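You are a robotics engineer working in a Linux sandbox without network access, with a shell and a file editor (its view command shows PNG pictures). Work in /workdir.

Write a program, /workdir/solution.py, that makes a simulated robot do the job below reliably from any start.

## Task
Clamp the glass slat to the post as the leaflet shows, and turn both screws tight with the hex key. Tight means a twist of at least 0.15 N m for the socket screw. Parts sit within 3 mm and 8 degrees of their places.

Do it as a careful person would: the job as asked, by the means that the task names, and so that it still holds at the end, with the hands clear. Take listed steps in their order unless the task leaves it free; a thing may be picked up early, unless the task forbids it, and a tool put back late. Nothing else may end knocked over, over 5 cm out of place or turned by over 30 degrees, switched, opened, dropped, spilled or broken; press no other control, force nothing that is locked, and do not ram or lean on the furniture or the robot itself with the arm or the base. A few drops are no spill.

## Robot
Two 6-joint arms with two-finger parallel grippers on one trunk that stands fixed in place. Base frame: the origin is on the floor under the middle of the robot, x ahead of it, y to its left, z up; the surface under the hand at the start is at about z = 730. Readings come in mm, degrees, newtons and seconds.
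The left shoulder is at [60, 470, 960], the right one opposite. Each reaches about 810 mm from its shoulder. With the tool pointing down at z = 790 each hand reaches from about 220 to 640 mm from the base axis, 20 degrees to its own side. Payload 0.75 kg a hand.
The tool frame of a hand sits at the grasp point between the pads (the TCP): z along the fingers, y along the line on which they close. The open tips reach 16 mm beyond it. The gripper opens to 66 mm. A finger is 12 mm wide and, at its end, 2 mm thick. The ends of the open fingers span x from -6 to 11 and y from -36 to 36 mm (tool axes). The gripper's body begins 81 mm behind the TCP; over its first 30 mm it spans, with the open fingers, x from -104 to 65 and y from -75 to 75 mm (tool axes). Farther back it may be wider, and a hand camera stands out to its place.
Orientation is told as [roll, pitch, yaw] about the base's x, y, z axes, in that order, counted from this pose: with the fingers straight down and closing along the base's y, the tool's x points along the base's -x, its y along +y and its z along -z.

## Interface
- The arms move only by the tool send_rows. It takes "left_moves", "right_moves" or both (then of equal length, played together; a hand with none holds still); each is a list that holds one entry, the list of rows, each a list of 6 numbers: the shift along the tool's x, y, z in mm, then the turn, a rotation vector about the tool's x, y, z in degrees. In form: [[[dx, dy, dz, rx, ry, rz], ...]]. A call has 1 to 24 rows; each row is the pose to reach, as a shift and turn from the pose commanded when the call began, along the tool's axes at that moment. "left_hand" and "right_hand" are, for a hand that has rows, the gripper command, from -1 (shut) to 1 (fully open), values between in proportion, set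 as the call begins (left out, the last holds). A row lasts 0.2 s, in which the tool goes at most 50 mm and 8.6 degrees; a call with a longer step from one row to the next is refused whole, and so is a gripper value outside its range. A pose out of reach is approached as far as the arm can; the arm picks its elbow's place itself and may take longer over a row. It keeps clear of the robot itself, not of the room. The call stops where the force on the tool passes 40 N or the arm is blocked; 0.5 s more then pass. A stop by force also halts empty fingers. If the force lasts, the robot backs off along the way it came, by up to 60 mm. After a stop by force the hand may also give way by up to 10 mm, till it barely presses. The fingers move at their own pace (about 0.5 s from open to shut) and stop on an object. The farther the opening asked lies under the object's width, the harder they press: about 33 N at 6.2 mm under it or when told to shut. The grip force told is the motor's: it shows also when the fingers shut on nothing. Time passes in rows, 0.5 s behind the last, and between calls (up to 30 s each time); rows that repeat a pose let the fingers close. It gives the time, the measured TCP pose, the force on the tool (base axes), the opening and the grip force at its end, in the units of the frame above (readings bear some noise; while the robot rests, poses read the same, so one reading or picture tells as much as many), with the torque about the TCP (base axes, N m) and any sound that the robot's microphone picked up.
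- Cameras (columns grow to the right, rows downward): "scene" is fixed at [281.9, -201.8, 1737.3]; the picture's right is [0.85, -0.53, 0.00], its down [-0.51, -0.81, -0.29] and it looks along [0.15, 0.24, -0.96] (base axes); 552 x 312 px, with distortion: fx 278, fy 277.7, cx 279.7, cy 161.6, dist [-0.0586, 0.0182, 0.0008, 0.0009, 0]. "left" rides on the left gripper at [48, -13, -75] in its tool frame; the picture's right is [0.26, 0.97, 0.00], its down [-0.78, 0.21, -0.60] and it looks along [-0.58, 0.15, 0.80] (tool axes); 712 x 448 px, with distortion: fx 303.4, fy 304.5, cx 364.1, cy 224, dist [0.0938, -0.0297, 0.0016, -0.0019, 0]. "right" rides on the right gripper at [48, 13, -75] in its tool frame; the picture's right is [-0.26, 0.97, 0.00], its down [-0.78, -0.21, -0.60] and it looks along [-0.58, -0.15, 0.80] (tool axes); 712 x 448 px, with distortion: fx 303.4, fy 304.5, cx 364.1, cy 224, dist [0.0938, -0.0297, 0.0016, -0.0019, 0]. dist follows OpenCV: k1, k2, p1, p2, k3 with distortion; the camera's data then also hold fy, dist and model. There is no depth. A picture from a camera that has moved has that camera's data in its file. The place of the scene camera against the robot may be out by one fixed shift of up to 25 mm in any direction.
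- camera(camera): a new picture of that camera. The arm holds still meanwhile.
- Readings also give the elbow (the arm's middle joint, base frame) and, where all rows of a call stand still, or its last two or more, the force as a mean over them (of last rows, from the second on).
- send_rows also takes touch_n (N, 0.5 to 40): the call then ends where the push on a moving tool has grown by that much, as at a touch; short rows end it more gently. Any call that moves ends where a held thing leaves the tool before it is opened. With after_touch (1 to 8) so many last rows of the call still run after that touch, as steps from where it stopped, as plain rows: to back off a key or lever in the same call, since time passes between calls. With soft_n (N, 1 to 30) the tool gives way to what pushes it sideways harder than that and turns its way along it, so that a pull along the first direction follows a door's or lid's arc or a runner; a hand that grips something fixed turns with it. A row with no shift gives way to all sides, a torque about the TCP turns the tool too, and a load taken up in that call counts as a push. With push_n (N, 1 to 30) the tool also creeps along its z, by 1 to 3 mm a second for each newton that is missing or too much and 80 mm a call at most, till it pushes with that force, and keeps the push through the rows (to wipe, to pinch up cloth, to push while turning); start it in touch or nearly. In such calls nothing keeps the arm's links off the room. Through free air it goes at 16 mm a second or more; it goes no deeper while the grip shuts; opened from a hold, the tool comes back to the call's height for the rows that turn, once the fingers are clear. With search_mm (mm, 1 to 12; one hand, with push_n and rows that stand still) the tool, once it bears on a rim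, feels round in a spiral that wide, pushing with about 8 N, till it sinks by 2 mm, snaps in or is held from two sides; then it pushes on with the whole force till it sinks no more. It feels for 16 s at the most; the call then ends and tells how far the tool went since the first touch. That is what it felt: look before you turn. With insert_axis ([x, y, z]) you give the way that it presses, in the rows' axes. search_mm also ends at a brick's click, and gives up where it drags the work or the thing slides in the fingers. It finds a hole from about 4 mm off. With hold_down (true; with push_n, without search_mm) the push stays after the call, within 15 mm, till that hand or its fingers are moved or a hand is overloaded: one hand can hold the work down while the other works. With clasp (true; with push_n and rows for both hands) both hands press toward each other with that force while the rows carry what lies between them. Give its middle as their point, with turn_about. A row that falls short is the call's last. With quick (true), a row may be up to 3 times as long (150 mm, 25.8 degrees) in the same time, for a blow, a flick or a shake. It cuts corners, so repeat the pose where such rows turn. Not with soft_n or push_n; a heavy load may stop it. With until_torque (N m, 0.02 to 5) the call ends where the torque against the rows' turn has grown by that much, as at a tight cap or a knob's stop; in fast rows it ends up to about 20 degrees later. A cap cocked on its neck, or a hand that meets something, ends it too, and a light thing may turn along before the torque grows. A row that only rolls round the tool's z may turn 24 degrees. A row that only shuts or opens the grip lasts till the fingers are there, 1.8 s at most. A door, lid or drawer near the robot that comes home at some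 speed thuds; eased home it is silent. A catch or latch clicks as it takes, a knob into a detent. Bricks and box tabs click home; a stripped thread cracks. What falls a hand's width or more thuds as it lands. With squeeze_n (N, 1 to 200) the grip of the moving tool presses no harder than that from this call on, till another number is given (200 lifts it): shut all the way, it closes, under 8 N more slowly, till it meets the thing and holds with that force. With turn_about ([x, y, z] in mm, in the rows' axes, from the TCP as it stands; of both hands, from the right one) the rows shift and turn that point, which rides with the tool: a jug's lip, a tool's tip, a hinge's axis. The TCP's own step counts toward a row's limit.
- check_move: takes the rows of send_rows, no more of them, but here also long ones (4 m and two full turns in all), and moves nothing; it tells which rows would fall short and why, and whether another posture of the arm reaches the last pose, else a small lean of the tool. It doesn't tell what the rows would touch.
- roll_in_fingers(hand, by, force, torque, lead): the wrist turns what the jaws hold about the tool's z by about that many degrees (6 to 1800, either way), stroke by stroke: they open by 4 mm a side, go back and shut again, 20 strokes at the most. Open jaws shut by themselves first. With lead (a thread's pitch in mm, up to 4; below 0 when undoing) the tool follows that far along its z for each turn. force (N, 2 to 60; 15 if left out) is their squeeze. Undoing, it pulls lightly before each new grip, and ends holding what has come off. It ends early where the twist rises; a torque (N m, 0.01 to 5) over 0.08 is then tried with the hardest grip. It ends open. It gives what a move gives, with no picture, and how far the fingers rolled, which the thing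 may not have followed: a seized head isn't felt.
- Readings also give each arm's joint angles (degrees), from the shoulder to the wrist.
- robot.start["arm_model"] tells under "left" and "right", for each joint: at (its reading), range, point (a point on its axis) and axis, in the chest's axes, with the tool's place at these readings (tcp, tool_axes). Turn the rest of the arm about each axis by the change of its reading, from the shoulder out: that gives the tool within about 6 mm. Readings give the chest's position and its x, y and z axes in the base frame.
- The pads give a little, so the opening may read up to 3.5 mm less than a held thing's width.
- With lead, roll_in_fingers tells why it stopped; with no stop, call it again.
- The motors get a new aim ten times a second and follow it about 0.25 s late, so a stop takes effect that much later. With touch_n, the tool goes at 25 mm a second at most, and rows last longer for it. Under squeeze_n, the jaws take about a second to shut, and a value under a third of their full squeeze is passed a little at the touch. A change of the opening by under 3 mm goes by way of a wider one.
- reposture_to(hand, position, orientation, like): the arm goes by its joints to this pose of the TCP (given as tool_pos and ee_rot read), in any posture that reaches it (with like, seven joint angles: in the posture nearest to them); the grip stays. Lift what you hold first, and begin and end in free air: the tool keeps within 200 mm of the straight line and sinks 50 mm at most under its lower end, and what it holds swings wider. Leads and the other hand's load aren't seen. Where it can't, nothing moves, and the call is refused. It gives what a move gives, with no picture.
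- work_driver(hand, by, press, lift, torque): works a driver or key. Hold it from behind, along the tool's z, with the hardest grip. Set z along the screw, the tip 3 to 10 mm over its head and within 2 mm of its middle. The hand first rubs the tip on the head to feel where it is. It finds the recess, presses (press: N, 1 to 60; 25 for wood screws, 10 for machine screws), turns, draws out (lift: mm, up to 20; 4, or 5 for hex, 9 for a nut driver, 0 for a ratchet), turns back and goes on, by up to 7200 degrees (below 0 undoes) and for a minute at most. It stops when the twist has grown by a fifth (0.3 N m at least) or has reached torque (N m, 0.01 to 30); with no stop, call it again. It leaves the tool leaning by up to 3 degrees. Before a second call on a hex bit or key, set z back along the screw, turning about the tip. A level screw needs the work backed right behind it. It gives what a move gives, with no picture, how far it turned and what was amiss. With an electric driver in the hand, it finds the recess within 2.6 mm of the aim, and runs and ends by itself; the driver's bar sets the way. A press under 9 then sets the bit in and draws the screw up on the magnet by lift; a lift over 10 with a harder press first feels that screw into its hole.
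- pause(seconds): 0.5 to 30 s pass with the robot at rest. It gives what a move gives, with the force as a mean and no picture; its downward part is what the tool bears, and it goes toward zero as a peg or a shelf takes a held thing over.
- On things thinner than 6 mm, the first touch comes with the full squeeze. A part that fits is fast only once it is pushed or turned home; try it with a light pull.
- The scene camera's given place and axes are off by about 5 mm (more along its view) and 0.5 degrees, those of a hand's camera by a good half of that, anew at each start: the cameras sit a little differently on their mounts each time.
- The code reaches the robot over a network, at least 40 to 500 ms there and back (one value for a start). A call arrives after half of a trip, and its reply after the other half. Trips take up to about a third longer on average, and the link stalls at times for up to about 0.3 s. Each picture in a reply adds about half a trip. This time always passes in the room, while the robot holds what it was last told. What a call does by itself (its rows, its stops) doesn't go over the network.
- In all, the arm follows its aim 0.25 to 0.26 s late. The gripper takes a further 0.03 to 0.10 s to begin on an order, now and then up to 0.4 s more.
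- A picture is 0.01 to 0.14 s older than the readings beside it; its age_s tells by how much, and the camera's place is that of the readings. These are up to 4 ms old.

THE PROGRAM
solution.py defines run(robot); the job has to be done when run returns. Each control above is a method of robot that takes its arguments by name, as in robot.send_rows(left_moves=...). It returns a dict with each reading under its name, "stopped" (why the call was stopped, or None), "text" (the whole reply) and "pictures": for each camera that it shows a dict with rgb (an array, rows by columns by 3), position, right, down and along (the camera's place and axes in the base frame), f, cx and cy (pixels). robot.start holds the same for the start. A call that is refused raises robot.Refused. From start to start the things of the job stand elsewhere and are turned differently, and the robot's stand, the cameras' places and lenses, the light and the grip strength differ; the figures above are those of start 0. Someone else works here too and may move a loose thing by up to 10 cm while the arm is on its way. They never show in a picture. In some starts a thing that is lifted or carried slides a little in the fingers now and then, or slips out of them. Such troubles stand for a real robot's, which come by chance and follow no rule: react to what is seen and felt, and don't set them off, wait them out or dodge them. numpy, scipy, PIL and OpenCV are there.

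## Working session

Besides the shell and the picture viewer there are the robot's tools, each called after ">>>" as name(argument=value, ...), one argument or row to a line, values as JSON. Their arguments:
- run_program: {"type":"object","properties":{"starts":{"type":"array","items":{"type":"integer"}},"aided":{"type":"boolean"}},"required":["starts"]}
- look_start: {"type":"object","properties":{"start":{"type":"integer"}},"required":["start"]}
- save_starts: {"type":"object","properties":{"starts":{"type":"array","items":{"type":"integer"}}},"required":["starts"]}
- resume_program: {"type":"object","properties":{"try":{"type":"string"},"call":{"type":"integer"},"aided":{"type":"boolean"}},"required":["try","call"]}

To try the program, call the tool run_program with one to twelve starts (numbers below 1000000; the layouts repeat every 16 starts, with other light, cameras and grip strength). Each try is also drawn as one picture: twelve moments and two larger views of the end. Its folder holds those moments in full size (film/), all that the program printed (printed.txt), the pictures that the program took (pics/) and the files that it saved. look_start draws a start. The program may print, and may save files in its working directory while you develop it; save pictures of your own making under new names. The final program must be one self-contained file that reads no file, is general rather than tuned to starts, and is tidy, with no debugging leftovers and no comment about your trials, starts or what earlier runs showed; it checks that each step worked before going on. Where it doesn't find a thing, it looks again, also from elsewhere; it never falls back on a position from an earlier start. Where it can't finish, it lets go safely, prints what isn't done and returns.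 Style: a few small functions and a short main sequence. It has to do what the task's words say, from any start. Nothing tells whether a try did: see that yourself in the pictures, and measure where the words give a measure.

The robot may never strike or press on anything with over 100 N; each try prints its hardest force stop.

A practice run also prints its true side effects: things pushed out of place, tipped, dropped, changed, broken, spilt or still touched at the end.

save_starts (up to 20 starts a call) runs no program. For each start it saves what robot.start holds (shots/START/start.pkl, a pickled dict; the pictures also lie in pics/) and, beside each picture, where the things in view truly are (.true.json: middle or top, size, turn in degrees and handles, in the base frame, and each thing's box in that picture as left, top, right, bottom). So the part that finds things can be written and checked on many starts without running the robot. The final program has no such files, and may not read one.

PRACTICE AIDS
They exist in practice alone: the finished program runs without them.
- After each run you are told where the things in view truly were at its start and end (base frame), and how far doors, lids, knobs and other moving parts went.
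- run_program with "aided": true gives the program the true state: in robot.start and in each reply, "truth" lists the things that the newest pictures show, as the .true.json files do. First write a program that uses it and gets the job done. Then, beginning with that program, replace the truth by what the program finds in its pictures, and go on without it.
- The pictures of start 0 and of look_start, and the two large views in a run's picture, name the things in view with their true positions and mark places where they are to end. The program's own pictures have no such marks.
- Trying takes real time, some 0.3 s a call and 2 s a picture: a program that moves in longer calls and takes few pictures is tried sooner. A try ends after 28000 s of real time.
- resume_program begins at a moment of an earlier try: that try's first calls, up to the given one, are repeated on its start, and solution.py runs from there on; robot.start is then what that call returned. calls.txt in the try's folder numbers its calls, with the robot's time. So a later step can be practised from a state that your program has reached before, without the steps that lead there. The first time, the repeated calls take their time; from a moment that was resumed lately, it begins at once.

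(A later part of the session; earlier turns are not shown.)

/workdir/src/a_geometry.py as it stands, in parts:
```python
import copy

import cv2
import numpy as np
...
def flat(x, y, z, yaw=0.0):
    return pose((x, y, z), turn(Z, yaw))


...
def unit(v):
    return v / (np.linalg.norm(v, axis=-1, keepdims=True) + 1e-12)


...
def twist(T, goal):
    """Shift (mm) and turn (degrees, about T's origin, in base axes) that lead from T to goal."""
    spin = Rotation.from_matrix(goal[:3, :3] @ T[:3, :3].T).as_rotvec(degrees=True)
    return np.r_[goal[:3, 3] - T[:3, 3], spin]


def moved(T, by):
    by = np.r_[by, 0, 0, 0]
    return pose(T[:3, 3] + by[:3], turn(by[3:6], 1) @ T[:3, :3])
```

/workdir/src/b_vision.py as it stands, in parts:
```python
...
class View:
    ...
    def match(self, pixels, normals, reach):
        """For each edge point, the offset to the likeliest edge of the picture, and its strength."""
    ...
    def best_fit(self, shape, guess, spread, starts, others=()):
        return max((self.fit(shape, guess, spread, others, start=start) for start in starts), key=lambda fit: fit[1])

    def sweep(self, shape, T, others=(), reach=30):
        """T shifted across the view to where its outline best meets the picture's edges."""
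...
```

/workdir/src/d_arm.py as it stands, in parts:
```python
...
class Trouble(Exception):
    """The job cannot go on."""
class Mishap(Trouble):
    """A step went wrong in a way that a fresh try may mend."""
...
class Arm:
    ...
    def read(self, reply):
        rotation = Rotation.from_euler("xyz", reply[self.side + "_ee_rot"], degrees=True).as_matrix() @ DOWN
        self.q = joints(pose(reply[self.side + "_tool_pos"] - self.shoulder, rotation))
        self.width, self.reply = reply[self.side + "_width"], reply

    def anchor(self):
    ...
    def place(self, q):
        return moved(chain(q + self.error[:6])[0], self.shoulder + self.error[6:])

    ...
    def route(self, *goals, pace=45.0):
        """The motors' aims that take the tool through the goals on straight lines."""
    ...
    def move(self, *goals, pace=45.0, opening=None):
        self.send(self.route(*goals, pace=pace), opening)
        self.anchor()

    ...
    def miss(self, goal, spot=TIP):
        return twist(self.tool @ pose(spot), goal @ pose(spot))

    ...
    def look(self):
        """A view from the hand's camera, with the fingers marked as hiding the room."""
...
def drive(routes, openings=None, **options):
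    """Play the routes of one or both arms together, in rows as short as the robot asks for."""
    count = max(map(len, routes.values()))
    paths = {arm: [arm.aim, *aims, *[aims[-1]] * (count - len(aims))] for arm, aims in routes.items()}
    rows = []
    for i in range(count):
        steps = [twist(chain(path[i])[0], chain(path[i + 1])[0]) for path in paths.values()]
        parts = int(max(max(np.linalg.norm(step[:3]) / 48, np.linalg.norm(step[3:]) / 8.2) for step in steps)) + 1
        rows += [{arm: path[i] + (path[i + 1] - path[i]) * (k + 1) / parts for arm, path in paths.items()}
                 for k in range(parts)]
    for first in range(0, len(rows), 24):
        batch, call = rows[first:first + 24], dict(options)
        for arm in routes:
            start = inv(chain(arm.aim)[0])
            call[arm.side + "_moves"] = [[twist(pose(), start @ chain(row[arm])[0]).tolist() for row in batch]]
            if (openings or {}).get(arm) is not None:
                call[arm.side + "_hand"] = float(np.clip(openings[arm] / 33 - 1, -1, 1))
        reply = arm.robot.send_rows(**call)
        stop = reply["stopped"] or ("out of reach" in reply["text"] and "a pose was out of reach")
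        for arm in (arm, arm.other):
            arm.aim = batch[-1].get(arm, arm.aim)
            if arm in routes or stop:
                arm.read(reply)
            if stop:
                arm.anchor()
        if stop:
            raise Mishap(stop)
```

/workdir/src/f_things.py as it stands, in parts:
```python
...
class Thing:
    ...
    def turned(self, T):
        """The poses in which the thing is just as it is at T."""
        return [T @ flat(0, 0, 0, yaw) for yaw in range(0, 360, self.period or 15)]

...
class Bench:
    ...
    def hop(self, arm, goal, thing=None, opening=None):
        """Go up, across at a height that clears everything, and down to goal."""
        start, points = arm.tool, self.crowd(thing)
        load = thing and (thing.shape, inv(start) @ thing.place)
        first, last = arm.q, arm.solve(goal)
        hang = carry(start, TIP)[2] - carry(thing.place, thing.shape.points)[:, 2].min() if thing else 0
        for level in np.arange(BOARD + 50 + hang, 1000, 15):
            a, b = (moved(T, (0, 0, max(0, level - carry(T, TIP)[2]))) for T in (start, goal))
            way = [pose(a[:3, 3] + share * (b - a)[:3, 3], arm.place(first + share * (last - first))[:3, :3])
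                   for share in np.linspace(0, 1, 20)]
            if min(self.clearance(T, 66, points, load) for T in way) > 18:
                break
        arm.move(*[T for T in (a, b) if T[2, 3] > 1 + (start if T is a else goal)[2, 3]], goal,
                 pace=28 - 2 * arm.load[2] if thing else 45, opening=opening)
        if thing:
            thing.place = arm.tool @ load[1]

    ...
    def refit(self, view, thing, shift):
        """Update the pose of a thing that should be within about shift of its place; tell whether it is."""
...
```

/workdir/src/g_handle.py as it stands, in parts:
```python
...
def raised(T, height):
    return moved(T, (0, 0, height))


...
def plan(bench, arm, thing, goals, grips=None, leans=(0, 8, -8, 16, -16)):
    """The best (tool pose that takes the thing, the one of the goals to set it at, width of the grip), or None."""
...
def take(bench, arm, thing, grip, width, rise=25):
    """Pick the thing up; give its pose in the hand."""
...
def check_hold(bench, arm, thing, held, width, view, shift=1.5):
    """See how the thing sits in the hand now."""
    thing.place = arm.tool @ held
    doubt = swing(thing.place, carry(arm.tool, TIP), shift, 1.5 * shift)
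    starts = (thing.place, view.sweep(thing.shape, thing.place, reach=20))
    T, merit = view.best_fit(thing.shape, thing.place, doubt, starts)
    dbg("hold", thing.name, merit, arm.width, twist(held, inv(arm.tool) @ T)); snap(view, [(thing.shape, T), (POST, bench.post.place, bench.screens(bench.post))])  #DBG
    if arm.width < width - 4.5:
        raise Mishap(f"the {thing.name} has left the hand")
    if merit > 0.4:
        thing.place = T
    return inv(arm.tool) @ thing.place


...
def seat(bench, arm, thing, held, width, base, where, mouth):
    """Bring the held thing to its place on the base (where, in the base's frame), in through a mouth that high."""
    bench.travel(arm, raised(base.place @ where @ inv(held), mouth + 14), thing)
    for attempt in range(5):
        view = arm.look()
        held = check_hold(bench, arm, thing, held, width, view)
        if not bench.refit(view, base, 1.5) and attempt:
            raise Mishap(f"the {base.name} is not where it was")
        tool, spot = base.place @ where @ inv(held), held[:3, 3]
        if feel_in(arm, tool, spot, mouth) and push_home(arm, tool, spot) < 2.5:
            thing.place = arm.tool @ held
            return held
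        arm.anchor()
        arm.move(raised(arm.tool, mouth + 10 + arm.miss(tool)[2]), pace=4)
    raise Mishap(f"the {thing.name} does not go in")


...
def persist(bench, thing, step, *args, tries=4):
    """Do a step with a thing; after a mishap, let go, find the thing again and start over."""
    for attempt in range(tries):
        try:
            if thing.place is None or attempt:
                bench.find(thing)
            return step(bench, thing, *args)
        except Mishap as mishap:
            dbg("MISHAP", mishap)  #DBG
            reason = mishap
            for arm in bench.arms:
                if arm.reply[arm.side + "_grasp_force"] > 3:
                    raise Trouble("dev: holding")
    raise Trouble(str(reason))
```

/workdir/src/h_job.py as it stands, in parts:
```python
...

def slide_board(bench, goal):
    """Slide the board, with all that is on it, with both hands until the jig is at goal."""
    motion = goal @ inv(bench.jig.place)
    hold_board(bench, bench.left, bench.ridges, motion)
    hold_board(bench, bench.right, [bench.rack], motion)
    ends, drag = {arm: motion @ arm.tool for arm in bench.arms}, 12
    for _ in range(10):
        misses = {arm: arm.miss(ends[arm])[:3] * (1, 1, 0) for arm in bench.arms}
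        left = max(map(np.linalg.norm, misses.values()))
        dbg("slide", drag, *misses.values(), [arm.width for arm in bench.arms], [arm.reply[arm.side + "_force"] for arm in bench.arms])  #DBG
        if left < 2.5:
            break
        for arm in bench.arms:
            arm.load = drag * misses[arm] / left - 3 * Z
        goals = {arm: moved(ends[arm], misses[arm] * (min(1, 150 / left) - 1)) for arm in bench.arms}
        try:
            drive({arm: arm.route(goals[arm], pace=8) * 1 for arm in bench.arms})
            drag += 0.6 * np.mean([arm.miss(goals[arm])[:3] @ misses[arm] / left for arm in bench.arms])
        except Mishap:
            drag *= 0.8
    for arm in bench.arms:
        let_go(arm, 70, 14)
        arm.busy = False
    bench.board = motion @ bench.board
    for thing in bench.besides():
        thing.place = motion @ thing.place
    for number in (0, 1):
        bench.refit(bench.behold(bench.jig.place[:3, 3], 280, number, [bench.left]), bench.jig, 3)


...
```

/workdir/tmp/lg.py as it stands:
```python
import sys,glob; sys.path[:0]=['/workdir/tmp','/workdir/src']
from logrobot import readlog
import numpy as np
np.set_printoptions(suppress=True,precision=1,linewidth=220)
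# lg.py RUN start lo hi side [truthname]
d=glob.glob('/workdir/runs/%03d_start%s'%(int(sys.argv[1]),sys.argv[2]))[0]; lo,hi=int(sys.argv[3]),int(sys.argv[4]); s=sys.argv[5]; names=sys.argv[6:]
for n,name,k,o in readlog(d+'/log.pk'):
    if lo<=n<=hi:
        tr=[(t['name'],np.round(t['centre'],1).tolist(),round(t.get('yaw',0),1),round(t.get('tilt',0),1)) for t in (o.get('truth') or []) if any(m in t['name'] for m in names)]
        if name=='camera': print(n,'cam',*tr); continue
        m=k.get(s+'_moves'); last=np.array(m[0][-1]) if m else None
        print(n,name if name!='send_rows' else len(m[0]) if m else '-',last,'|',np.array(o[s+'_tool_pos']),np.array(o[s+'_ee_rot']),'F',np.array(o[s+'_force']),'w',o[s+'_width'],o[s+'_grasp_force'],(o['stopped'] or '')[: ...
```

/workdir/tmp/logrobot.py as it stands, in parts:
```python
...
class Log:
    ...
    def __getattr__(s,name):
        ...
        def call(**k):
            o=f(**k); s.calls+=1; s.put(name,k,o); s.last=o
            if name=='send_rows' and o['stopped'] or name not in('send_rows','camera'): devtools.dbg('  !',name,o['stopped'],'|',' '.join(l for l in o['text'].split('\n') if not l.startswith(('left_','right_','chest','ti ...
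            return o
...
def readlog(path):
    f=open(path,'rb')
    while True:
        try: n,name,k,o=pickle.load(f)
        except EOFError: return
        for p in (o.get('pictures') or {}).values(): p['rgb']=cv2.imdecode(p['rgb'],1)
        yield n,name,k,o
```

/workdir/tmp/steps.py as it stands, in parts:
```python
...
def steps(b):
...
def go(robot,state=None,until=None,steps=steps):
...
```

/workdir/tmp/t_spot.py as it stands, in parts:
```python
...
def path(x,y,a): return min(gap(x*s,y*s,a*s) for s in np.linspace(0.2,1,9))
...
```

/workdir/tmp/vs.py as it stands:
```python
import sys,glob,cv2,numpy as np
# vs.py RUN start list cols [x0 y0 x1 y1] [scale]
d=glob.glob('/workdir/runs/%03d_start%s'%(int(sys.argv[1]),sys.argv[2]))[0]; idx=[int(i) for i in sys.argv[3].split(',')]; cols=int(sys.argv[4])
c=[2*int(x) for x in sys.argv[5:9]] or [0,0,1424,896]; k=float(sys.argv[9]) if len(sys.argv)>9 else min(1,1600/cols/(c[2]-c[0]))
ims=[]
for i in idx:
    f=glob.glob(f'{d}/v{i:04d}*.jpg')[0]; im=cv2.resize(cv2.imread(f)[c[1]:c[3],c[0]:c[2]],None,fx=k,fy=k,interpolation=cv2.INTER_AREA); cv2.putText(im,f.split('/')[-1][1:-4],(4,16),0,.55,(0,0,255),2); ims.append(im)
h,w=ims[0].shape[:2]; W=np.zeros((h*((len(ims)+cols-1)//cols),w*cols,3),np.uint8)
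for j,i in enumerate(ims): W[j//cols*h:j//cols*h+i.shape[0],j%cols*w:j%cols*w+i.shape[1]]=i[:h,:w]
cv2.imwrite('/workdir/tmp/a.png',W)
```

```bash
cd /workdir; python - <<'E'
p='src/h_job.py'; s=open(p).read()
a=s.index("    ends, drag = "); b=s.index("    for arm in bench.arms:\n        let_go")
s=s[:a]+'''    haul(bench.arms, [motion @ arm.tool for arm in bench.arms])
'''+s[b:]
s=s.replace('''def slide_board(bench, goal):''','''def haul(arms, ends):
    """Pull both hands, which hold the board, to their ends; they share the drag evenly and hardly press."""
    way = unit(arms[0].miss(ends[0])[:3] * (1, 1, 0))
    for arm in arms:
        arm.load = 9 * way
    for stretch in (40, 80, *[150] * 8):
        misses = [arm.miss(end)[:3] * (1, 1, 0) for arm, end in zip(arms, ends)]
        rest = np.linalg.norm(misses, axis=1).max()
        dbg("slide", *misses, [arm.load for arm in arms], [arm.width for arm in arms], [arm.force for arm in arms])  #DBG
        if rest < 2.5:
            return
        goals = [moved(end, miss * (min(1, stretch / rest) - 1)) for end, miss in zip(ends, misses)]
        try:
            drive({arm: arm.route(goal, pace=7) for arm, goal in zip(arms, goals)})
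        except Mishap:
            continue
        for arm, goal in zip(arms, goals):
            excess = (arm.force - arm.other.force) @ way * way
            arm.load = arm.load + 0.6 * arm.miss(goal)[:3] * (1, 1, 0) + 0.25 * excess + 0.5 * (arm.force[2] - 3) * Z


def slide_board(bench, goal):''')
open(p,'w').write(s)
p='src/d_arm.py'; s=open(p).read()
s=s.replace('''        self.width, self.reply = reply[self.side + "_width"], reply
''','''        self.width, self.squeeze = reply[self.side + "_width"], reply[self.side + "_grasp_force"]
        self.force = np.array(reply[self.side + "_force"])
''')
open(p,'w').write(s)
p='src/g_handle.py'; s=open(p).read()
s=s.replace('arm.reply[arm.side + "_force"]','arm.force').replace('arm.reply[arm.side + "_grasp_force"]','arm.squeeze')
open(p,'w').write(s)
E
cat > solution.py <<'E'
import sys; sys.path[:0]=['/workdir/tmp']
from steps import *
def st(b):
    def exp():
        arm=b.left; thing=b.post; where=flat(45,0,18)
        thing.place,grip,goal,width=plan(b,arm,thing,thing.turned(b.jig.place@where))
        held=take(b,arm,thing,grip,width); arm.look()
        arm.move(raised(arm.tool,60),pace=14); arm.look()
        for k in range(3):
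            arm.move(moved(arm.tool,(65,0,0)),pace=14); arm.look()
        b.robot.pause(seconds=10); arm.look()
    return steps(b)[:2]+[exp]
def run(robot): go(robot,'021_start0/state_0091_found',steps=st)
E
```

```text
(no output)
```

>>> resume_program(
  try="021_start0",
  call=91,
  aided=true,
)

```text
start 0: the program ran to its end; ended at 277 s after 62 calls; force stops 0; side effects: glass post is still touched; picture: runs/026_start0/film.png
truly, at the start (base frame, mm): clamp post middle [352.0, 10.0, 762.0], turned -90.0 degrees; glass slat middle [408.0, 225.0, 758.0], turned 0.0 degrees; safety pin middle [373.0, -194.0, 754.0], turned 137.0 degrees; rubber pad middle [338.0, 325.0, 753.0], turned -90.0 degrees; clamp cover middle [495.0, 374.0, 751.0], turned 139.0 degrees; safety pin middle [298.0, -214.0, 754.0], turned 16.0 degrees; rubber pad middle [408.0, 325.0, 753.0], turned -90.0 degrees; clamp cover middle [405.0, 393.0, 751.0], turned -45.0 degrees; socket screw middle [412.0, -358.0, 759.0], turned 58.0 degrees; socket screw middle [420.0, -183.0, 759.0], turned -8.0 degrees; hex key middle [523.0, -240.0, 796.0], turned -90.0 degrees; cream job board middle [463.0, 10.0, 758.0], turned -90.0 degrees; clamping jig middle [533.0, 10.0, 759.0], turned -90.0 degrees
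truly, at the end (base frame, mm): clamp post middle [534.0, 336.0, 852.0], turned -90.0 degrees; glass slat middle [384.0, 555.0, 758.0], turned 0.0 degrees; rubber pad middle [315.0, 655.0, 753.0], turned -90.0 degrees; clamp cover middle [473.0, 703.0, 751.0], turned 139.0 degrees; rubber pad middle [385.0, 655.0, 753.0], turned -90.0 degrees; clamp cover middle [383.0, 722.0, 751.0], turned -45.0 degrees; clamping jig middle [508.0, 339.0, 759.0], turned -90.0 degrees; cream job board middle [438.0, 340.0, 758.0], turned -90.0 degrees; hex key middle [498.0, 89.0, 796.0], turned -90.0 degrees; cloth middle [552.0, -561.0, 741.0]
```

```bash
cd /workdir; tail -n +10 runs/026_start0/dbg.txt | cut -c1-300 | sed 's/array//g'; python tmp/lg.py 26 0 135 160 left post
```

```text
[111] slide [-26.94 330.48   0.  ] [-31.8  332.21   0.  ] [([-0.73,  8.97,  0.  ]), ([-0.73,  8.97,  0.  ])] [7.9, 27.8] [([ 3.7, -0.7, 13.1]), ([-4.2, -1.7, 12.7])]
[112] slide [-19.87 285.52  -0.  ] [-30.56 289.51  -0.  ] [([ 1.49,  6.79, -3.05]), ([-2.19,  6.22, -2.15])] [7.9, 27.9] [([ 10. , -11.6,  -3.1]), ([ -6.7, -17.1,  -1.3])]
[113] slide [-14.14 210.31   0.  ] [-23.97 214.28  -0.  ] [([ 1.47, 10.98, -5.2 ]), ([-3.09,  6.57,  3.45])] [7.9, 27.9] [([  9.9, -12.3,  -1.3]), ([ -5.7, -22.6,  14.2])]
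[114] slide [-6.41 63.45  0.  ] [-1.71 62.32  0.  ] [([ 0.  , 13.11, -1.25]), ([0.46, 2.37, 0.2 ])] [7.9, 27.9] [([ -5.9, -15.8,  10.9]), ([ -9.2, -26. ,  -3.5])]
[115] slide [-1.38 -2.21  0.  ] [-3.24  3.87 -0.  ] [([-0.88, 12.47, -2.75]), ([-1.43,  4.  ,  0.35])] [8.0, 27.9] [([ -7.3, -19. ,   0. ]), ([ -6.5, -21.7,   3.3])]
[116] slide [-1.55 -3.32  0.  ] [-3.21  3.85 -0.  ] [([-2.05, 13.4 , -2.55]), ([-3.12,  3.39,  0.15])] [7.9, 27.9] [([ -4.3, -15.1,   3.4]), ([ -6. , -27. ,   2.6])]
[117] slide [-1.55 -3.32  0.  ] [-3.23  3.84 -0.  ] [([-2.84,  9.66, -3.35]), ([-5.21,  7.45,  5.05])] [7.9, 27.9] [([  3.8, -10.6,   1.4]), ([ 9.3, -3.1, 12.8])]
[118] slide [-0.91 -4.67  0.  ] [-1.95  1.74 -0.  ] [([-3.74, 11.3 , -2.  ]), ([-6.01,  4.05,  2.75])] [7.9, 27.8] [([12.4, -2.2,  5.7]), ([  2.4, -20.9,  -1.6])]
[119] slide [-0.68 -4.58 -0.  ] [-1.88  1.93 -0.  ] [([-4.11,  8.03, -5.45]), ([-7.18,  5.73,  4.45])] [7.9, 27.9] [([ 5. , -8.8, -3.9]), ([10.1, -6.3,  6.4])]
[120] slide [-0.69 -4.58  0.  ] [-1.75  1.84 -0.  ] [([-4.96, 10.7 , -3.1 ]), ([-7.79,  1.41,  0.3 ])] [7.9, 27.9] [([20.7,  2.7,  7.7]), ([  4.9, -20.4,  -5.3])]
[130] refit jig 0.77 [ 1.51 -2.53  0.   -0.07  0.08  0.28]
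[132] refit jig 0.74 [-0.5   0.85 -0.76  0.04 -0.05  0.12]
[132] MARK slid
[134] refit post 0.7 [ 0.61 -2.31  0.62 -0.11  0.11 -0.41]
[136] refit post 0.68 [-0.17 -0.45  0.42 -0.11 -0.1   0.09]
[139] reach post [-1.08  0.77  1.09  0.1   0.26  0.22]
[141]   width 39.6 40
[142]   lift [-8.55  4.31 -6.29  0.73  1.63 -0.03]
[152]   ! pause None | 
[153] MARK exp
[153] cpu 3.39
135 4 [-2.6 -1.8 40.7  1.5  0.8  0.8] | [353.8 333.7 802.8] [  0.3  -1.6 -90.9] F [0.9 1.  2.7] w 57.8 0.2 
136 cam ('clamp post', [327.0, 340.0, 762.0], -90.0, 0)
137 3 [ 2.9  2.4  1.5 -0.4 -0.1 -0.4] | [357.  335.3 801.4] [  0.9  -1.7 -90.8] F [0.1 0.1 2.3] w 57.8 0.1 
138 8 [ 2.  -0.  28.8 -0.2  0.  -0.2] | [358.1 336.8 772.7] [  1.1  -1.7 -90.7] F [0.5 1.2 2.6] w 57.8 0.1 
139 3 [-2.4 -1.8  1.   0.2 -0.1  0.2] | [357.6 334.7 770.5] [  1.2  -1.8 -90.9] F [2.  0.5 3.4] w 57.8 0.0 
140 3 [0. 0. 0. 0. 0. 0.] | [356.7 334.6 769.6] [  1.2  -1.8 -90.7] F [0.9 0.3 8.1] w 39.7 9.6 
141 3 [0. 0. 0. 0. 0. 0.] | [356.7 334.6 769.6] [  1.2  -1.8 -90.7] F [-2.6  1.3  4.2] w 39.6 32.7 
142 5 [-10.8  18.2 -46.5  -4.2  -1.8   0.2] | [364.6 330.2 801.3] [  2.8  -2.6 -90.8] F [  1.1   0.2 -11.9] w 39.6 32.5 
143 cam ('clamp post', [336.0, 336.0, 792.0], -90.0, 2)
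144 5 [ -4.4   4.9 -62.5  -0.2  -0.3   0.1] | [364.9 327.8 862.6] [  2.6  -2.6 -90.9] F [  0.6  -0.1 -12.5] w 39.6 32.4 
145 cam ('clamp post', [337.0, 334.0, 853.0], -90.0, 2)
146 5 [ 5.8 62.5 15.9  1.4  0.9  0.1] | [429.6 329.2 863. ] [  3.1  -2.7 -91. ] F [-6.8  2.5 -6.3] w 39.6 32.3 
147 cam ('clamp post', [402.0, 335.0, 854.0], -90.0, 2)
148 5 [ 1.8 65.2  2.1 -0.4 -0.   0.1] | [495.3 330.6 863. ] [  3.5  -2.8 -91.1] F [-7.2  2.3 -6.6] w 39.6 32.6 
149 cam ('clamp post', [467.0, 335.0, 854.0], -90.0, 2)
150 5 [ 1.7 64.6  2.1 -0.4 -0.1  0.2] | [561.8 330.8 862.5] [  3.3  -2.7 -91.4] F [-5.   0.7 -4.3] w 39.6 32.6 
151 cam ('clamp post', [533.0, 335.0, 853.0], -90.0, 2)
152 pause None | [562.4 331.6 861.6] [  3.3  -2.7 -91.5] F [-4.2  0.2 -5.3] w 39.6 32.4 
153 cam ('clamp post', [534.0, 336.0, 852.0], -90.0, 2)
```

```bash
cd /workdir; python - <<'E'
p='src/h_job.py'; s=open(p).read()
s=s.replace('''        misses = [arm.miss(end)[:3] * (1, 1, 0) for arm, end in zip(arms, ends)]
''','''        misses = shortfalls(arms, ends)
''').replace('''        goals = [moved(end, miss * (min(1, stretch / rest) - 1)) for end, miss in zip(ends, misses)]
''','''        goals = [moved(end, miss * min(1, stretch / rest) - arm.miss(end)[:3] * (1, 1, 0)) for arm, end, miss in zip(arms, ends, misses)]
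''').replace('''        for arm, goal in zip(arms, goals):
''','''        for arm, miss in zip(arms, shortfalls(arms, goals)):
''').replace("0.6 * arm.miss(goal)[:3] * (1, 1, 0)","0.6 * miss").replace('''def haul(arms, ends):''','''def shortfalls(arms, goals):
    """The level shifts of both hands, at the distance that the board keeps them, that best meet their goals."""
    misses = np.array([arm.miss(goal)[:3] for arm, goal in zip(arms, goals)]) * (1, 1, 0)
    apart = unit((goals[0] - goals[1])[:3, 3] * (1, 1, 0))
    return misses - np.outer((misses - misses.mean(0)) @ apart, apart)


def haul(arms, ends):''')
open(p,'w').write(s)
p='src/f_things.py'; s=open(p).read()
s=s.replace("for T in way) > 18:","for T in way) > (26 if thing else 18):")
s=s.replace("for T in (a, b) if T[2, 3] > 1 + (start if T is a else goal)[2, 3]]","for T in (a, a, b, b) if T[2, 3] > 1 + (start if T is a else goal)[2, 3]]")
open(p,'w').write(s)
p='src/g_handle.py'; s=open(p).read()
s=s.replace('''    starts = (thing.place, view.sweep(thing.shape, thing.place, reach=20))
    T, merit = view.best_fit(thing.shape, thing.place, doubt, starts)
''','''    guesses = [thing.place, view.sweep(thing.shape, thing.place, reach=20)] + [raised(thing.place, -slid) for slid in range(4, 25, 4)]
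    fits = [view.fit(thing.shape, guess, doubt) for guess in guesses]
    T, merit = max(fits, key=lambda fit: fit[1] - 0.003 * np.linalg.norm(twist(thing.place, fit[0])[:3]))
''')
open(p,'w').write(s)
E
cat > solution.py <<'E'
import sys; sys.path[:0]=['/workdir/tmp']
from steps import *
def run(robot): go(robot,'026_start0/state_0132_slid')
E
```

```text
(no output)
```

>>> resume_program(
  try="026_start0",
  call=132,
  aided=true,
)

```text
start 0: the program ran to its end; ended at 401 s after 64 calls; force stops 0; side effects: none; picture: runs/027_start0/film.png
truly, at the start (base frame, mm): clamp post middle [352.0, 10.0, 762.0], turned -90.0 degrees; glass slat middle [408.0, 225.0, 758.0], turned 0.0 degrees; safety pin middle [373.0, -194.0, 754.0], turned 137.0 degrees; rubber pad middle [338.0, 325.0, 753.0], turned -90.0 degrees; clamp cover middle [495.0, 374.0, 751.0], turned 139.0 degrees; safety pin middle [298.0, -214.0, 754.0], turned 16.0 degrees; rubber pad middle [408.0, 325.0, 753.0], turned -90.0 degrees; clamp cover middle [405.0, 393.0, 751.0], turned -45.0 degrees; socket screw middle [412.0, -358.0, 759.0], turned 58.0 degrees; socket screw middle [420.0, -183.0, 759.0], turned -8.0 degrees; hex key middle [523.0, -240.0, 796.0], turned -90.0 degrees; cream job board middle [463.0, 10.0, 758.0], turned -90.0 degrees; clamping jig middle [533.0, 10.0, 759.0], turned -90.0 degrees
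truly, at the end (base frame, mm): clamp post middle [510.0, 340.0, 780.0], turned -88.0 degrees; glass slat middle [384.0, 552.0, 758.0], turned 0.0 degrees; rubber pad middle [314.0, 653.0, 753.0], turned -90.0 degrees; clamp cover middle [472.0, 701.0, 751.0], turned 139.0 degrees; rubber pad middle [384.0, 653.0, 753.0], turned -90.0 degrees; clamp cover middle [382.0, 720.0, 751.0], turned -45.0 degrees; cloth middle [552.0, -561.0, 741.0]; clamping jig middle [494.0, 340.0, 759.0], turned -88.0 degrees; cream job board middle [439.0, 338.0, 758.0], turned -90.0 degrees
```

```bash
cd /workdir; cat > tmp/d.sh <<'E'
#!/bin/bash
# d.sh RUN START [from] [to] : dbg lines
f=$(printf "/workdir/runs/%03d_start%s/dbg.txt" $1 $2)
awk -v lo=${3:-0} -v hi=${4:-99999} '{ if (match($0,/^\[[0-9]+\]/)) n=substr($0,2,RLENGTH-2)+0; if (n>=lo && n<=hi) print }' $f | sed 's/array//g; s/  */ /g; s/\[ /[/g; s/ \]/]/g; s/the force on the tool passed its limit/FORCE/; s/(the readings are from after the stop); the commanded pose is now the measured one//' | cut -c1-${W:-200}
E
chmod +x tmp/d.sh; tmp/d.sh 27 0
```

```text
[134] refit post 0.66 [1.4 -5.1 0.4 -0.2 0.1 -0.1]
[136] refit post 0.7 [-0.19 0.06 0.23 -0.1 -0.07 -0.]
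[139] reach post [-0.36 -1.16 1.08 0.03 0.01 -0.44]
[141] width 39.8 40
[142] lift [-9.48 2.75 -6.47 0.73 1.83 -0.13]
[144] hold post 0.8 39.8 [-0.3 0.29 1.02 -0.25 -0.7 -0.06]
[144] refit jig 0.0 [0.33 0. -0.25 -0.01 -0.02 -0.06]
[151] hover [-1.33 1.04 -3.13 0.08 0.17 -0.02]
[152] feel 2.5 [-0.51 2.17 6.3 0.08 -0.33 0.01] [1.3 -0.7 5.6]
[154] home [-0.44 2.04 0.63 0.11 0.17 0.04] [-1.6 1.4 3.]
[156] MISHAP a pose was out of reach
[158] find post 0 0.34 [542.24 351.38 742.38]
[160] find post 1 0.33 [540.91 352.64 743.15]
[162] find post 2 0.4 [424.69 339.36 741.66]
[164] find post 3 0.37 [469.12 382.88 742.34]
[166] find post 4 0.22 [417.29 479.71 742.02]
[168] find post 5 0.38 [462.9 387.61 742.08]
[170] find post 6 0.25 [431.9 199.29 742.24]
[172] find post 7 0.36 [466.43 294.67 742.36]
[174] find post 8 0.25 [443.83 212.03 742.24]
[176] find post 9 0.16 [427.91 269.79 742.18]
[178] find post 10 0.21 [283.2 647.82 742.27]
[180] find post 11 0.2 [275.95 -34.33 742.1]
[184] find post 12 0.19 [385.78 637.7 742.26]
[186] find post 13 0.49 [540.08 338.08 741.72]
[188] close 0.5 (([538.2 , 335.18, 743.52]), 3, 0)
[190] find post 14 0.29 [596.47 287.77 741.85]
[192] find post 15 0.19 [389.46 647.16 742.17]
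[194] find post 16 0.22 [633.3 -44.85 742.1]
[196] find post 17 0.18 [451.03 712.46 742.79]
[196] CRASH Traceback (most recent call last):
 File "/workdir/tmp/steps.py", line 27, in go
 f(); mark(f.__name__,b)
 ~^^
 File "/workdir/tmp/steps.py", line 8, in post
 def post(): persist(b,b.post,fit_part,b.jig,flat(45,0,18),11)
 ~~~~~~~^^^^^^^^^^^^^^^^^^^^^^^^^^^^^^^^^^^^^^^^^^
 File "/workdir/src/g_handle.py", line 182, in persist
 bench.find(thing)
 ~~~~~~~~~~^^^^^^^
 File "/workdir/src/f_things.py", line 175, in find
 raise Trouble(f"the {thing.name} is not to be found")
d_arm.Trouble: the post is not to be found

[196] cpu 68.08
```

```bash
cd /workdir; python tmp/lg.py 27 0 142 158 left post jig; python tmp/vs.py 27 0 144,158 2; python - <<'E'
import sys; sys.path[:0]=['/workdir/tmp','/workdir/src']
from logrobot import readlog
for n,name,k,o in readlog('/workdir/runs/027_start0/log.pk'):
    if n in(155,156): print([l for l in o['text'].split('\n') if not l.startswith(('left_','right_','chest','time','truth'))])
E
```

```text
142 5 [ -7.9  18.4 -43.2  -3.8  -1.6  -0.3] | [366.1 330.5 801.9] [  2.7  -2.6 -90.3] F [ -0.9   0.1 -12.1] w 39.8 32.7 
143 21 [ 14.7 179.6  13.5   2.4   2.    0.5] | [551.1 338.7 813.5] [  2.   -1.4 -90.5] F [ 1.1  0.5 -2.7] w 39.8 32.5 
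144 cam ('clamp post', [522.0, 342.0, 805.0], -90.0, 1) ('clamping jig', [509.0, 337.0, 759.0], -90.0, 0)
145 5 [-6.2  7.4  5.9  0.   0.   0.4] | [557.4 336.6 805.1] [  1.5  -1.3 -90.6] F [-10.7   3.3  -5.7] w 39.8 32.7 
146 3 [-0.1 -8.7  7.3  1.1  0.3  0.1] | [552.5 335.5 798.8] [  1.   -1.  -90.4] F [ 2.8 -0.6 -4.1] w 39.8 32.0 
147 3 [ -1.2   8.8 -25.8  -2.6  -0.7   0.4] | [552.5 336.2 800.9] [  0.7  -1.  -90.3] F [  5.7  -1.1 -11.1] w 39.8 32.8 
148 3 [-0.1  0.4  0.4 -0.4 -0.1  0.3] | [552.9 336.3 801.4] [  0.8  -1.  -90.6] F [ 2.  -0.5 -9.4] w 39.8 32.7 
149 3 [-0.5  0.2 -0.1 -0.2 -0.1  0.1] | [554.1 335.6 801.3] [  1.4  -1.1 -91.3] F [ 12.5  -3.3 -10.2] w 39.8 32.1 
150 3 [ 0.7 -1.4 -0.6  0.4  0.  -0.9] | [552.7 335.7 801.8] [  1.2  -1.1 -90.8] F [  3.8  -0.6 -10.4] w 39.8 32.1 
151 3 [ 0.3  2.5  0.4 -0.3 -0.1 -0.1] | [554.8 334.9 805.1] [  1.4  -1.2 -90.7] F [-0.4 -0.1 -9.3] w 39.8 33.0 
152 4 [  4.7 -16.4  42.7   4.7   1.2  -0.1] | [553.5 334.  793.6] [  0.9  -1.2 -90.7] F [ 1.3 -0.7  5.6] w 39.9 32.8 
153 3 [-3.9  1.  -2.9 -1.5 -0.2 -0.1] | [553.3 333.9 789.7] [  1.2  -1.2 -90.7] F [2.8 1.3 0.1] w 39.9 32.8 
154 4 [ 0.6 -1.9  5.3  0.6  0.2 -0. ] | [553.2 334.2 788.3] [  1.4  -1.2 -90.7] F [-1.6  1.4  3. ] w 39.8 32.0 
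155 2 [ 2.8 -9.1 14.4  1.8  0.4  0. ] | [553.5 334.3 787.4] [  1.6  -1.2 -90.7] F [12.3 -3.  16.4] w 39.8 32.2 
156 3 [0. 0. 0. 0. 0. 0.] | [553.3 334.3 787.8] [  1.6  -1.2 -90.7] F [ 2.2 -1.   0.8] w 47.8 0.0 
157 14 [  -6.2 -104.4 -221.4   -5.7   -8.3  -79.5] | [429.2 337.6 979. ] [ -1.6 -10.8 -11. ] F [ 6.9 -2.  -0.2] w 65.6 0.1 
158 cam ('clamp post', [510.0, 340.0, 780.0], -88.0, 0) ('clamping jig', [494.0, 340.0, 759.0], -88.0, 0)
["left joints allow a turn about the tool's z of: [100.0, -250.0]"]
["left hand out of reach, approached as far as the arm can: row 1 (row 1: the arm can't take that pose from this posture; short by 0.0 mm and 3.0 degrees)", "left joints allow a turn about the tool's z of: [100.0, -250.0]"]
```

View /workdir/tmp/a.png

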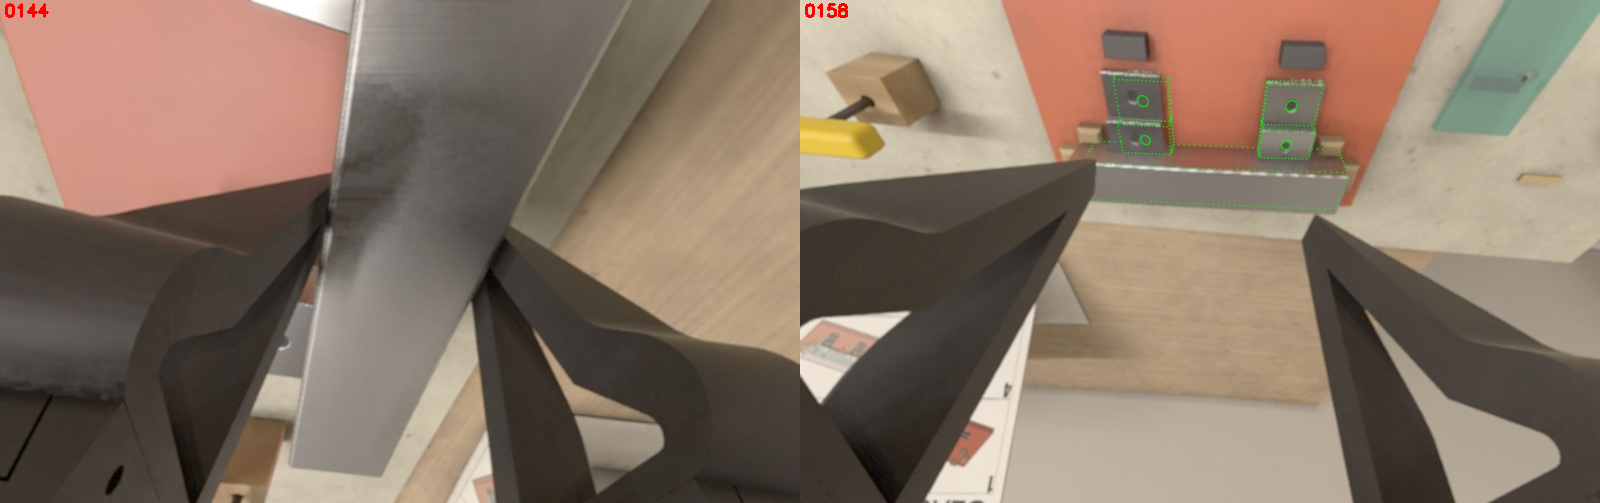

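```bash
cd /workdir; python - <<'E'
p='src/d_arm.py'; s=open(p).read()
s=s.replace('''        stop = reply["stopped"] or ("out of reach" in reply["text"] and "a pose was out of reach")
''','''        short = max(map(float, re.findall(r"short by ([\\d.]+) mm", reply["text"])), default=0)
        stop = reply["stopped"] or (short > 8 and "a pose was out of reach")
''')
open(p,'w').write(s)
p='src/a_geometry.py'; s=open(p).read()
s=s.replace("import copy\n","import copy\nimport re\n")
open(p,'w').write(s)
p='src/g_handle.py'; s=open(p).read()
s=s.replace('''        if not bench.refit(view, base, 1.5) and attempt:
            raise Mishap(f"the {base.name} is not where it was")
''','''        bench.refit(view, base, 1.5)
''')
s=s.replace('''                    raise Trouble("dev: holding")
''','''                    raise Trouble("dev: holding")
            raise Trouble("dev")
''')
open(p,'w').write(s)
E
sed -i "s/if name=='send_rows' and o\['stopped'\] or/if name=='send_rows' and (o['stopped'] or 'short by' in o['text']) or/" tmp/logrobot.py
sed -i "s/if not l.startswith(('left_','right_','chest','time','truth')))\[:400\]/if not l.startswith(('left_','right_','chest','time','truth','left joints','right joints','stops so far','stopped in')))[:600]/" tmp/logrobot.py
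```

```text
(no output)
```

>>> resume_program(
  try="026_start0",
  call=132,
  aided=true,
)

```text
start 0: the program ran to its end; ended at 282 s after 25 calls; force stops 0; side effects: none; picture: runs/028_start0/film.png
truly, at the start (base frame, mm): clamp post middle [352.0, 10.0, 762.0], turned -90.0 degrees; glass slat middle [408.0, 225.0, 758.0], turned 0.0 degrees; safety pin middle [373.0, -194.0, 754.0], turned 137.0 degrees; rubber pad middle [338.0, 325.0, 753.0], turned -90.0 degrees; clamp cover middle [495.0, 374.0, 751.0], turned 139.0 degrees; safety pin middle [298.0, -214.0, 754.0], turned 16.0 degrees; rubber pad middle [408.0, 325.0, 753.0], turned -90.0 degrees; clamp cover middle [405.0, 393.0, 751.0], turned -45.0 degrees; socket screw middle [412.0, -358.0, 759.0], turned 58.0 degrees; socket screw middle [420.0, -183.0, 759.0], turned -8.0 degrees; hex key middle [523.0, -240.0, 796.0], turned -90.0 degrees; cream job board middle [463.0, 10.0, 758.0], turned -90.0 degrees; clamping jig middle [533.0, 10.0, 759.0], turned -90.0 degrees
truly, at the end (base frame, mm): clamp post middle [518.0, 338.0, 780.0], turned -90.0 degrees; glass slat middle [384.0, 552.0, 758.0], turned 0.0 degrees; rubber pad middle [314.0, 653.0, 753.0], turned -90.0 degrees; rubber pad middle [384.0, 653.0, 753.0], turned -90.0 degrees; clamp cover middle [382.0, 720.0, 751.0], turned -45.0 degrees; clamping jig middle [502.0, 337.0, 759.0], turned -90.0 degrees; cream job board middle [439.0, 338.0, 758.0], turned -90.0 degrees; hex key middle [499.0, 87.0, 796.0], turned -90.0 degrees; cloth middle [552.0, -561.0, 741.0]
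```

```bash
cd /workdir; tmp/d.sh 28 0
```

```text
[134] refit post 0.67 [1.4 -5. 0.6 -0.2 0.1 -0.1]
[136] refit post 0.68 [-0.35 -0.26 0.29 -0.13 -0.06 -0.06]
[137] reach post [-0.16 0.85 0.12 0.06 0.01 -0.22]
[139] width 39.7 40
[140] lift [-7.06 2.43 -6.28 0.28 1.16 -0.32]
[142] hold post 0.79 39.7 [0.42 0.39 0.31 -0.18 -0.19 -0.08]
[142] refit jig 0.0 [0.16 0. -0.13 -0.01 -0.01 -0.06]
[149] hover [0.23 -0.48 -0.35 -0.06 -0.01 -0.35]
[150] feel 2.5 [-0.87 1.83 5.62 -0.05 -0.22 0.17] [-9. 0.3 8.6]
[152] home [-1.49 1.68 0.13 -0.04 0.08 0.09] [-0.4 -0.5 8.2]
[154] ! send_rows None | left hand out of reach, approached as far as the arm can: row 1 (row 1: the arm can't take that pose from this posture; short by 0.0 mm and 3.0 degrees)
[156] refit post 0.8 [-1.02 0.16 1.09 -0.23 0.03 0.02]
[156] refit jig 0.0 [0.47 -1.44 0.96 -0.28 -0.1 0.03]
[156] NOT SEEN
[156] fitted post [0.47 -1.52 0.95 -0.19 -0.05 -0.07]
[156] MARK post
[157] ! send_rows stopped in row 4 (left hand): the held thing left the tool; the commanded pose is now the measured one | 
[157] MISHAP stopped in row 4 (left hand): the held thing left the tool; the commanded pose is now the measured one
[157] CRASH ^^^^^^^
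 File "/workdir/src/d_arm.py", line 117, in send
 drive({self: list(aims) or [self.aim]}, {self: opening}, **options)
 ~~~~~^^^^^^^^^^^^^^^^^^^^^^^^^^^^^^^^^^^^^^^^^^^^^^^^^^^^^^^^^^^^^^
 File "/workdir/src/d_arm.py", line 191, in drive
 raise Mishap(stop)
d_arm.Mishap: stopped in row 4 (left hand): the held thing left the tool; the commanded pose is now the measured one

During handling of the above exception, another exception occurred:

Traceback (most recent call last):
 File "/workdir/tmp/steps.py", line 27, in go
 f(); mark(f.__name__,b)
 ~^^
 File "/workdir/tmp/steps.py", line 10, in pins
 for pin,y in zip(b.pins,CLAMPS): persist(b,pin,fit_part,b.post,flat(-62,y,0),10)
 ~~~~~~~^^^^^^^^^^^^^^^^^^^^^^^^^^^^^^^^^^^^^^^^
 File "/workdir/src/g_handle.py", line 189, in persist
 raise Trouble("dev")
d_arm.Trouble: dev

[157] cpu 2.21
```

```bash
cd /workdir; python tmp/lg.py 28 0 142 158 left post jig; python tmp/lg.py 27 0 154 157 left
```

```text
142 cam ('clamp post', [526.0, 340.0, 805.0], -90.0, 1) ('clamping jig', [509.0, 337.0, 759.0], -90.0, 0)
143 5 [-2.8  2.9  9.7  0.1 -0.4 -0.2] | [553.1 336.2 801.2] [  1.1  -1.7 -90.5] F [-9.2  2.3 -3.3] w 39.7 32.2 
144 3 [-2.5  2.5 -1.5 -0.4 -0.1 -0.3] | [556.5 334.9 802.6] [  1.5  -1.9 -90.1] F [-9.8  3.1 -4.9] w 39.7 32.6 
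145 3 [ 1.3 -9.2  4.4  1.5  0.6  0.4] | [553.1 334.3 799.6] [  1.1  -1.5 -90.5] F [ 3.2 -1.6 -5. ] w 39.7 32.8 
146 3 [  0.4   4.  -11.   -1.   -0.4  -0.3] | [553.  334.5 799.9] [  1.   -1.6 -90.5] F [ 3.9 -2.  -9.3] w 39.7 32.5 
147 3 [ 0.2  3.7 -9.  -1.  -0.3 -0.3] | [552.4 335.  800.5] [  0.8  -1.7 -90.5] F [ 3.2 -1.9 -7.9] w 39.7 32.5 
148 3 [-0.4  4.2 -3.  -1.  -0.1 -0.1] | [552.9 335.5 801. ] [  0.9  -1.7 -90.2] F [ 4.  -1.4 -9. ] w 39.7 32.4 
149 3 [-0.9  0.7  0.5 -0.2  0.1  0.2] | [553.4 335.5 801.3] [  1.1  -1.6 -90. ] F [ 5.2  0.  -8.9] w 39.7 32.8 
150 4 [  4.7 -15.1  39.3   4.3   1.1  -0.1] | [553.8 333.4 793.3] [  0.9  -1.6 -90.5] F [-9.   0.3  8.6] w 39.8 32.9 
151 3 [-3.5  2.4 -3.5 -1.3 -0.4 -0.1] | [554.3 333.5 787.9] [  1.   -1.6 -90.4] F [2.7 0.5 5.7] w 39.7 32.3 
152 4 [ 0.6 -1.9  5.3  0.6  0.2 -0. ] | [554.3 333.6 787.8] [  1.2  -1.6 -90.4] F [-0.4 -0.5  8.2] w 39.7 32.6 
153 2 [ 2.9 -8.4 14.   1.9  0.6  0.1] | [554.3 333.6 787.6] [  1.3  -1.6 -90.4] F [ 1.4  0.6 12.9] w 39.7 32.9 
154 3 [0. 0. 0. 0. 0. 0.] | [554.2 333.6 787.9] [  1.3  -1.6 -90.4] F [ 3.3 -1.1  1. ] w 47.7 0.0 
155 6 [ -4.2  10.3 -62.3  -2.9  -0.8   0.2] | [548.6 335.4 812.5] [  2.9  -1.9 -90.5] F [ 4.8  0.3 -8. ] w 48.4 2.4 
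156 cam ('clamp post', [524.0, 338.0, 780.0], -90.0, 0) ('clamping jig', [509.0, 337.0, 759.0], -90.0, 0)
157 17 [-202.1 -214.6    3.9    4.7    3.7  -74. ] | [545.5 333.8 844.1] [  3.6  -2.2 -90.2] F [-8.3  1.6  0.5] w 26.5 0.1 stopped in row 4 (left hand): 
154 4 [ 0.6 -1.9  5.3  0.6  0.2 -0. ] | [553.2 334.2 788.3] [  1.4  -1.2 -90.7] F [-1.6  1.4  3. ] w 39.8 32.0 
155 2 [ 2.8 -9.1 14.4  1.8  0.4  0. ] | [553.5 334.3 787.4] [  1.6  -1.2 -90.7] F [12.3 -3.  16.4] w 39.8 32.2 
156 3 [0. 0. 0. 0. 0. 0.] | [553.3 334.3 787.8] [  1.6  -1.2 -90.7] F [ 2.2 -1.   0.8] w 47.8 0.0 
157 14 [  -6.2 -104.4 -221.4   -5.7   -8.3  -79.5] | [429.2 337.6 979. ] [ -1.6 -10.8 -11. ] F [ 6.9 -2.  -0.2] w 65.6 0.1 
```

```bash
cd /workdir; python tmp/lg.py 26 0 120 127 left; python tmp/lg.py 26 0 123 127 right;  python - <<'E'
import sys; sys.path[:0]=['/workdir/tmp','/workdir/src']
from logrobot import readlog
import numpy as np
np.set_printoptions(suppress=True,precision=1,linewidth=220)
import glob
for d in ['015_start6','015_start12','016_start12','017_start12','018_start12','026_start0']:
  prev=None
  for n,name,k,o in readlog('/workdir/runs/'+d+'/log.pk'):
    if name=='camera': continue
    for s in ('left','right'):
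        if prev and prev[s+'_grasp_force']>20 and o[s+'_grasp_force']<5: print(d,n,s,prev[s+'_tool_pos'],prev[s+'_force'],'->',o[s+'_tool_pos'],o[s+'_force'],np.array(k[s+'_moves'][0][-1]),[l[-40:] for l in o['text'].split('\n') if 'short by' in l])
    prev=o
E
```

```text
120 1 [-9.9 -8.1 12.   1.9 -1.3  0.3] | [535.1 662.7 758. ] [  2.9   0.2 -91. ] F [20.7  2.7  7.7] w 7.9 24.4 
121 1 [  7.1   2.5 -10.6  -1.1   0.9  -0.3] | [534.9 662.6 758.6] [  2.9   0.2 -90.9] F [17.1 -3.2 -1.4] w 7.9 25.0 
122 2 [-16.8  10.8   3.7  -0.8  -0.6   0.8] | [535.  662.1 758.6] [  2.8   0.4 -90.9] F [ 6.9  3.1 -1.1] w 7.9 24.5 
123 3 [0. 0. 0. 0. 0. 0.] | [535.  661.7 758.5] [  2.9   0.3 -90.8] F [-2.  -1.5 -0.5] w 21.8 0.1 
124 12 [  2.4  13.7 -95.9  -3.1   1.3   0.2] | [534.3 659.7 831.6] [  3.    0.5 -91.1] F [ 0.3 -0.3 -4.3] w 21.8 0.0 
125 - None | [534.9 660.  832.9] [  3.1   0.5 -91.1] F [-2.3 -0.7 -2.9] w 21.8 0.1 
126 - None | [535.7 660.  833.8] [  3.2   0.5 -91.1] F [-0.2 -0.1 -2.9] w 21.8 0.0 
127 - None | [536.2 659.8 835. ] [  3.4   0.6 -91.2] F [ 0.9  0.9 -2.4] w 21.8 0.0 
123 - None | [313.6  44.2 758.9] [ 0.9  0.8 91.2] F [17.6  9.4  7.7] w 27.9 33.0 
124 - None | [313.5  44.2 758.9] [ 0.9  0.8 91.2] F [18.5  7.8  6.2] w 27.9 33.3 
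125 2 [ 10.6 -26.   -4.3   2.1  -0.1   1.3] | [313.7  44.4 758.8] [ 1.   0.8 91.2] F [1.5 0.3 4.4] w 27.9 33.4 
126 3 [0. 0. 0. 0. 0. 0.] | [313.9  44.3 758.8] [ 0.9  0.8 91.2] F [-0.2 -1.5  0. ] w 42.1 0.0 
127 12 [ -3.2  -1.1 -97.8   1.2  -2.6  -0.1] | [310.   42.7 826.8] [ 1.6  0.8 91.5] F [-0.2 -0.8 -2.8] w 42.1 0.0 
015_start6 116 right [458.8, -178.1, 784.9] [3.6, 2.8, 8.9] -> [457.1, -179.6, 783.3] [2.3, 2.1, 2.3] [0. 0. 0. 0. 0. 0.] []
015_start12 182 right [455.8, -316.2, 784.4] [-1.5, 0.7, 4.3] -> [455.7, -317.2, 783.4] [-1.5, -0.4, 2.5] [0. 0. 0. 0. 0. 0.] []
015_start12 203 right [632.1, -496.2, 779.6] [5.8, 1.0, 15.3] -> [623.1, -497.9, 759.4] [-8.3, 0.1, 1.4] [0. 0. 0. 0. 0. 0.] []
026_start0 123 left [535.0, 662.1, 758.6] [6.9, 3.1, -1.1] -> [535.0, 661.7, 758.5] [-2.0, -1.5, -0.5] [0. 0. 0. 0. 0. 0.] []
026_start0 126 right [313.7, 44.4, 758.8] [1.5, 0.3, 4.4] -> [313.9, 44.3, 758.8] [-0.2, -1.5, 0.0] [0. 0. 0. 0. 0. 0.] []
```

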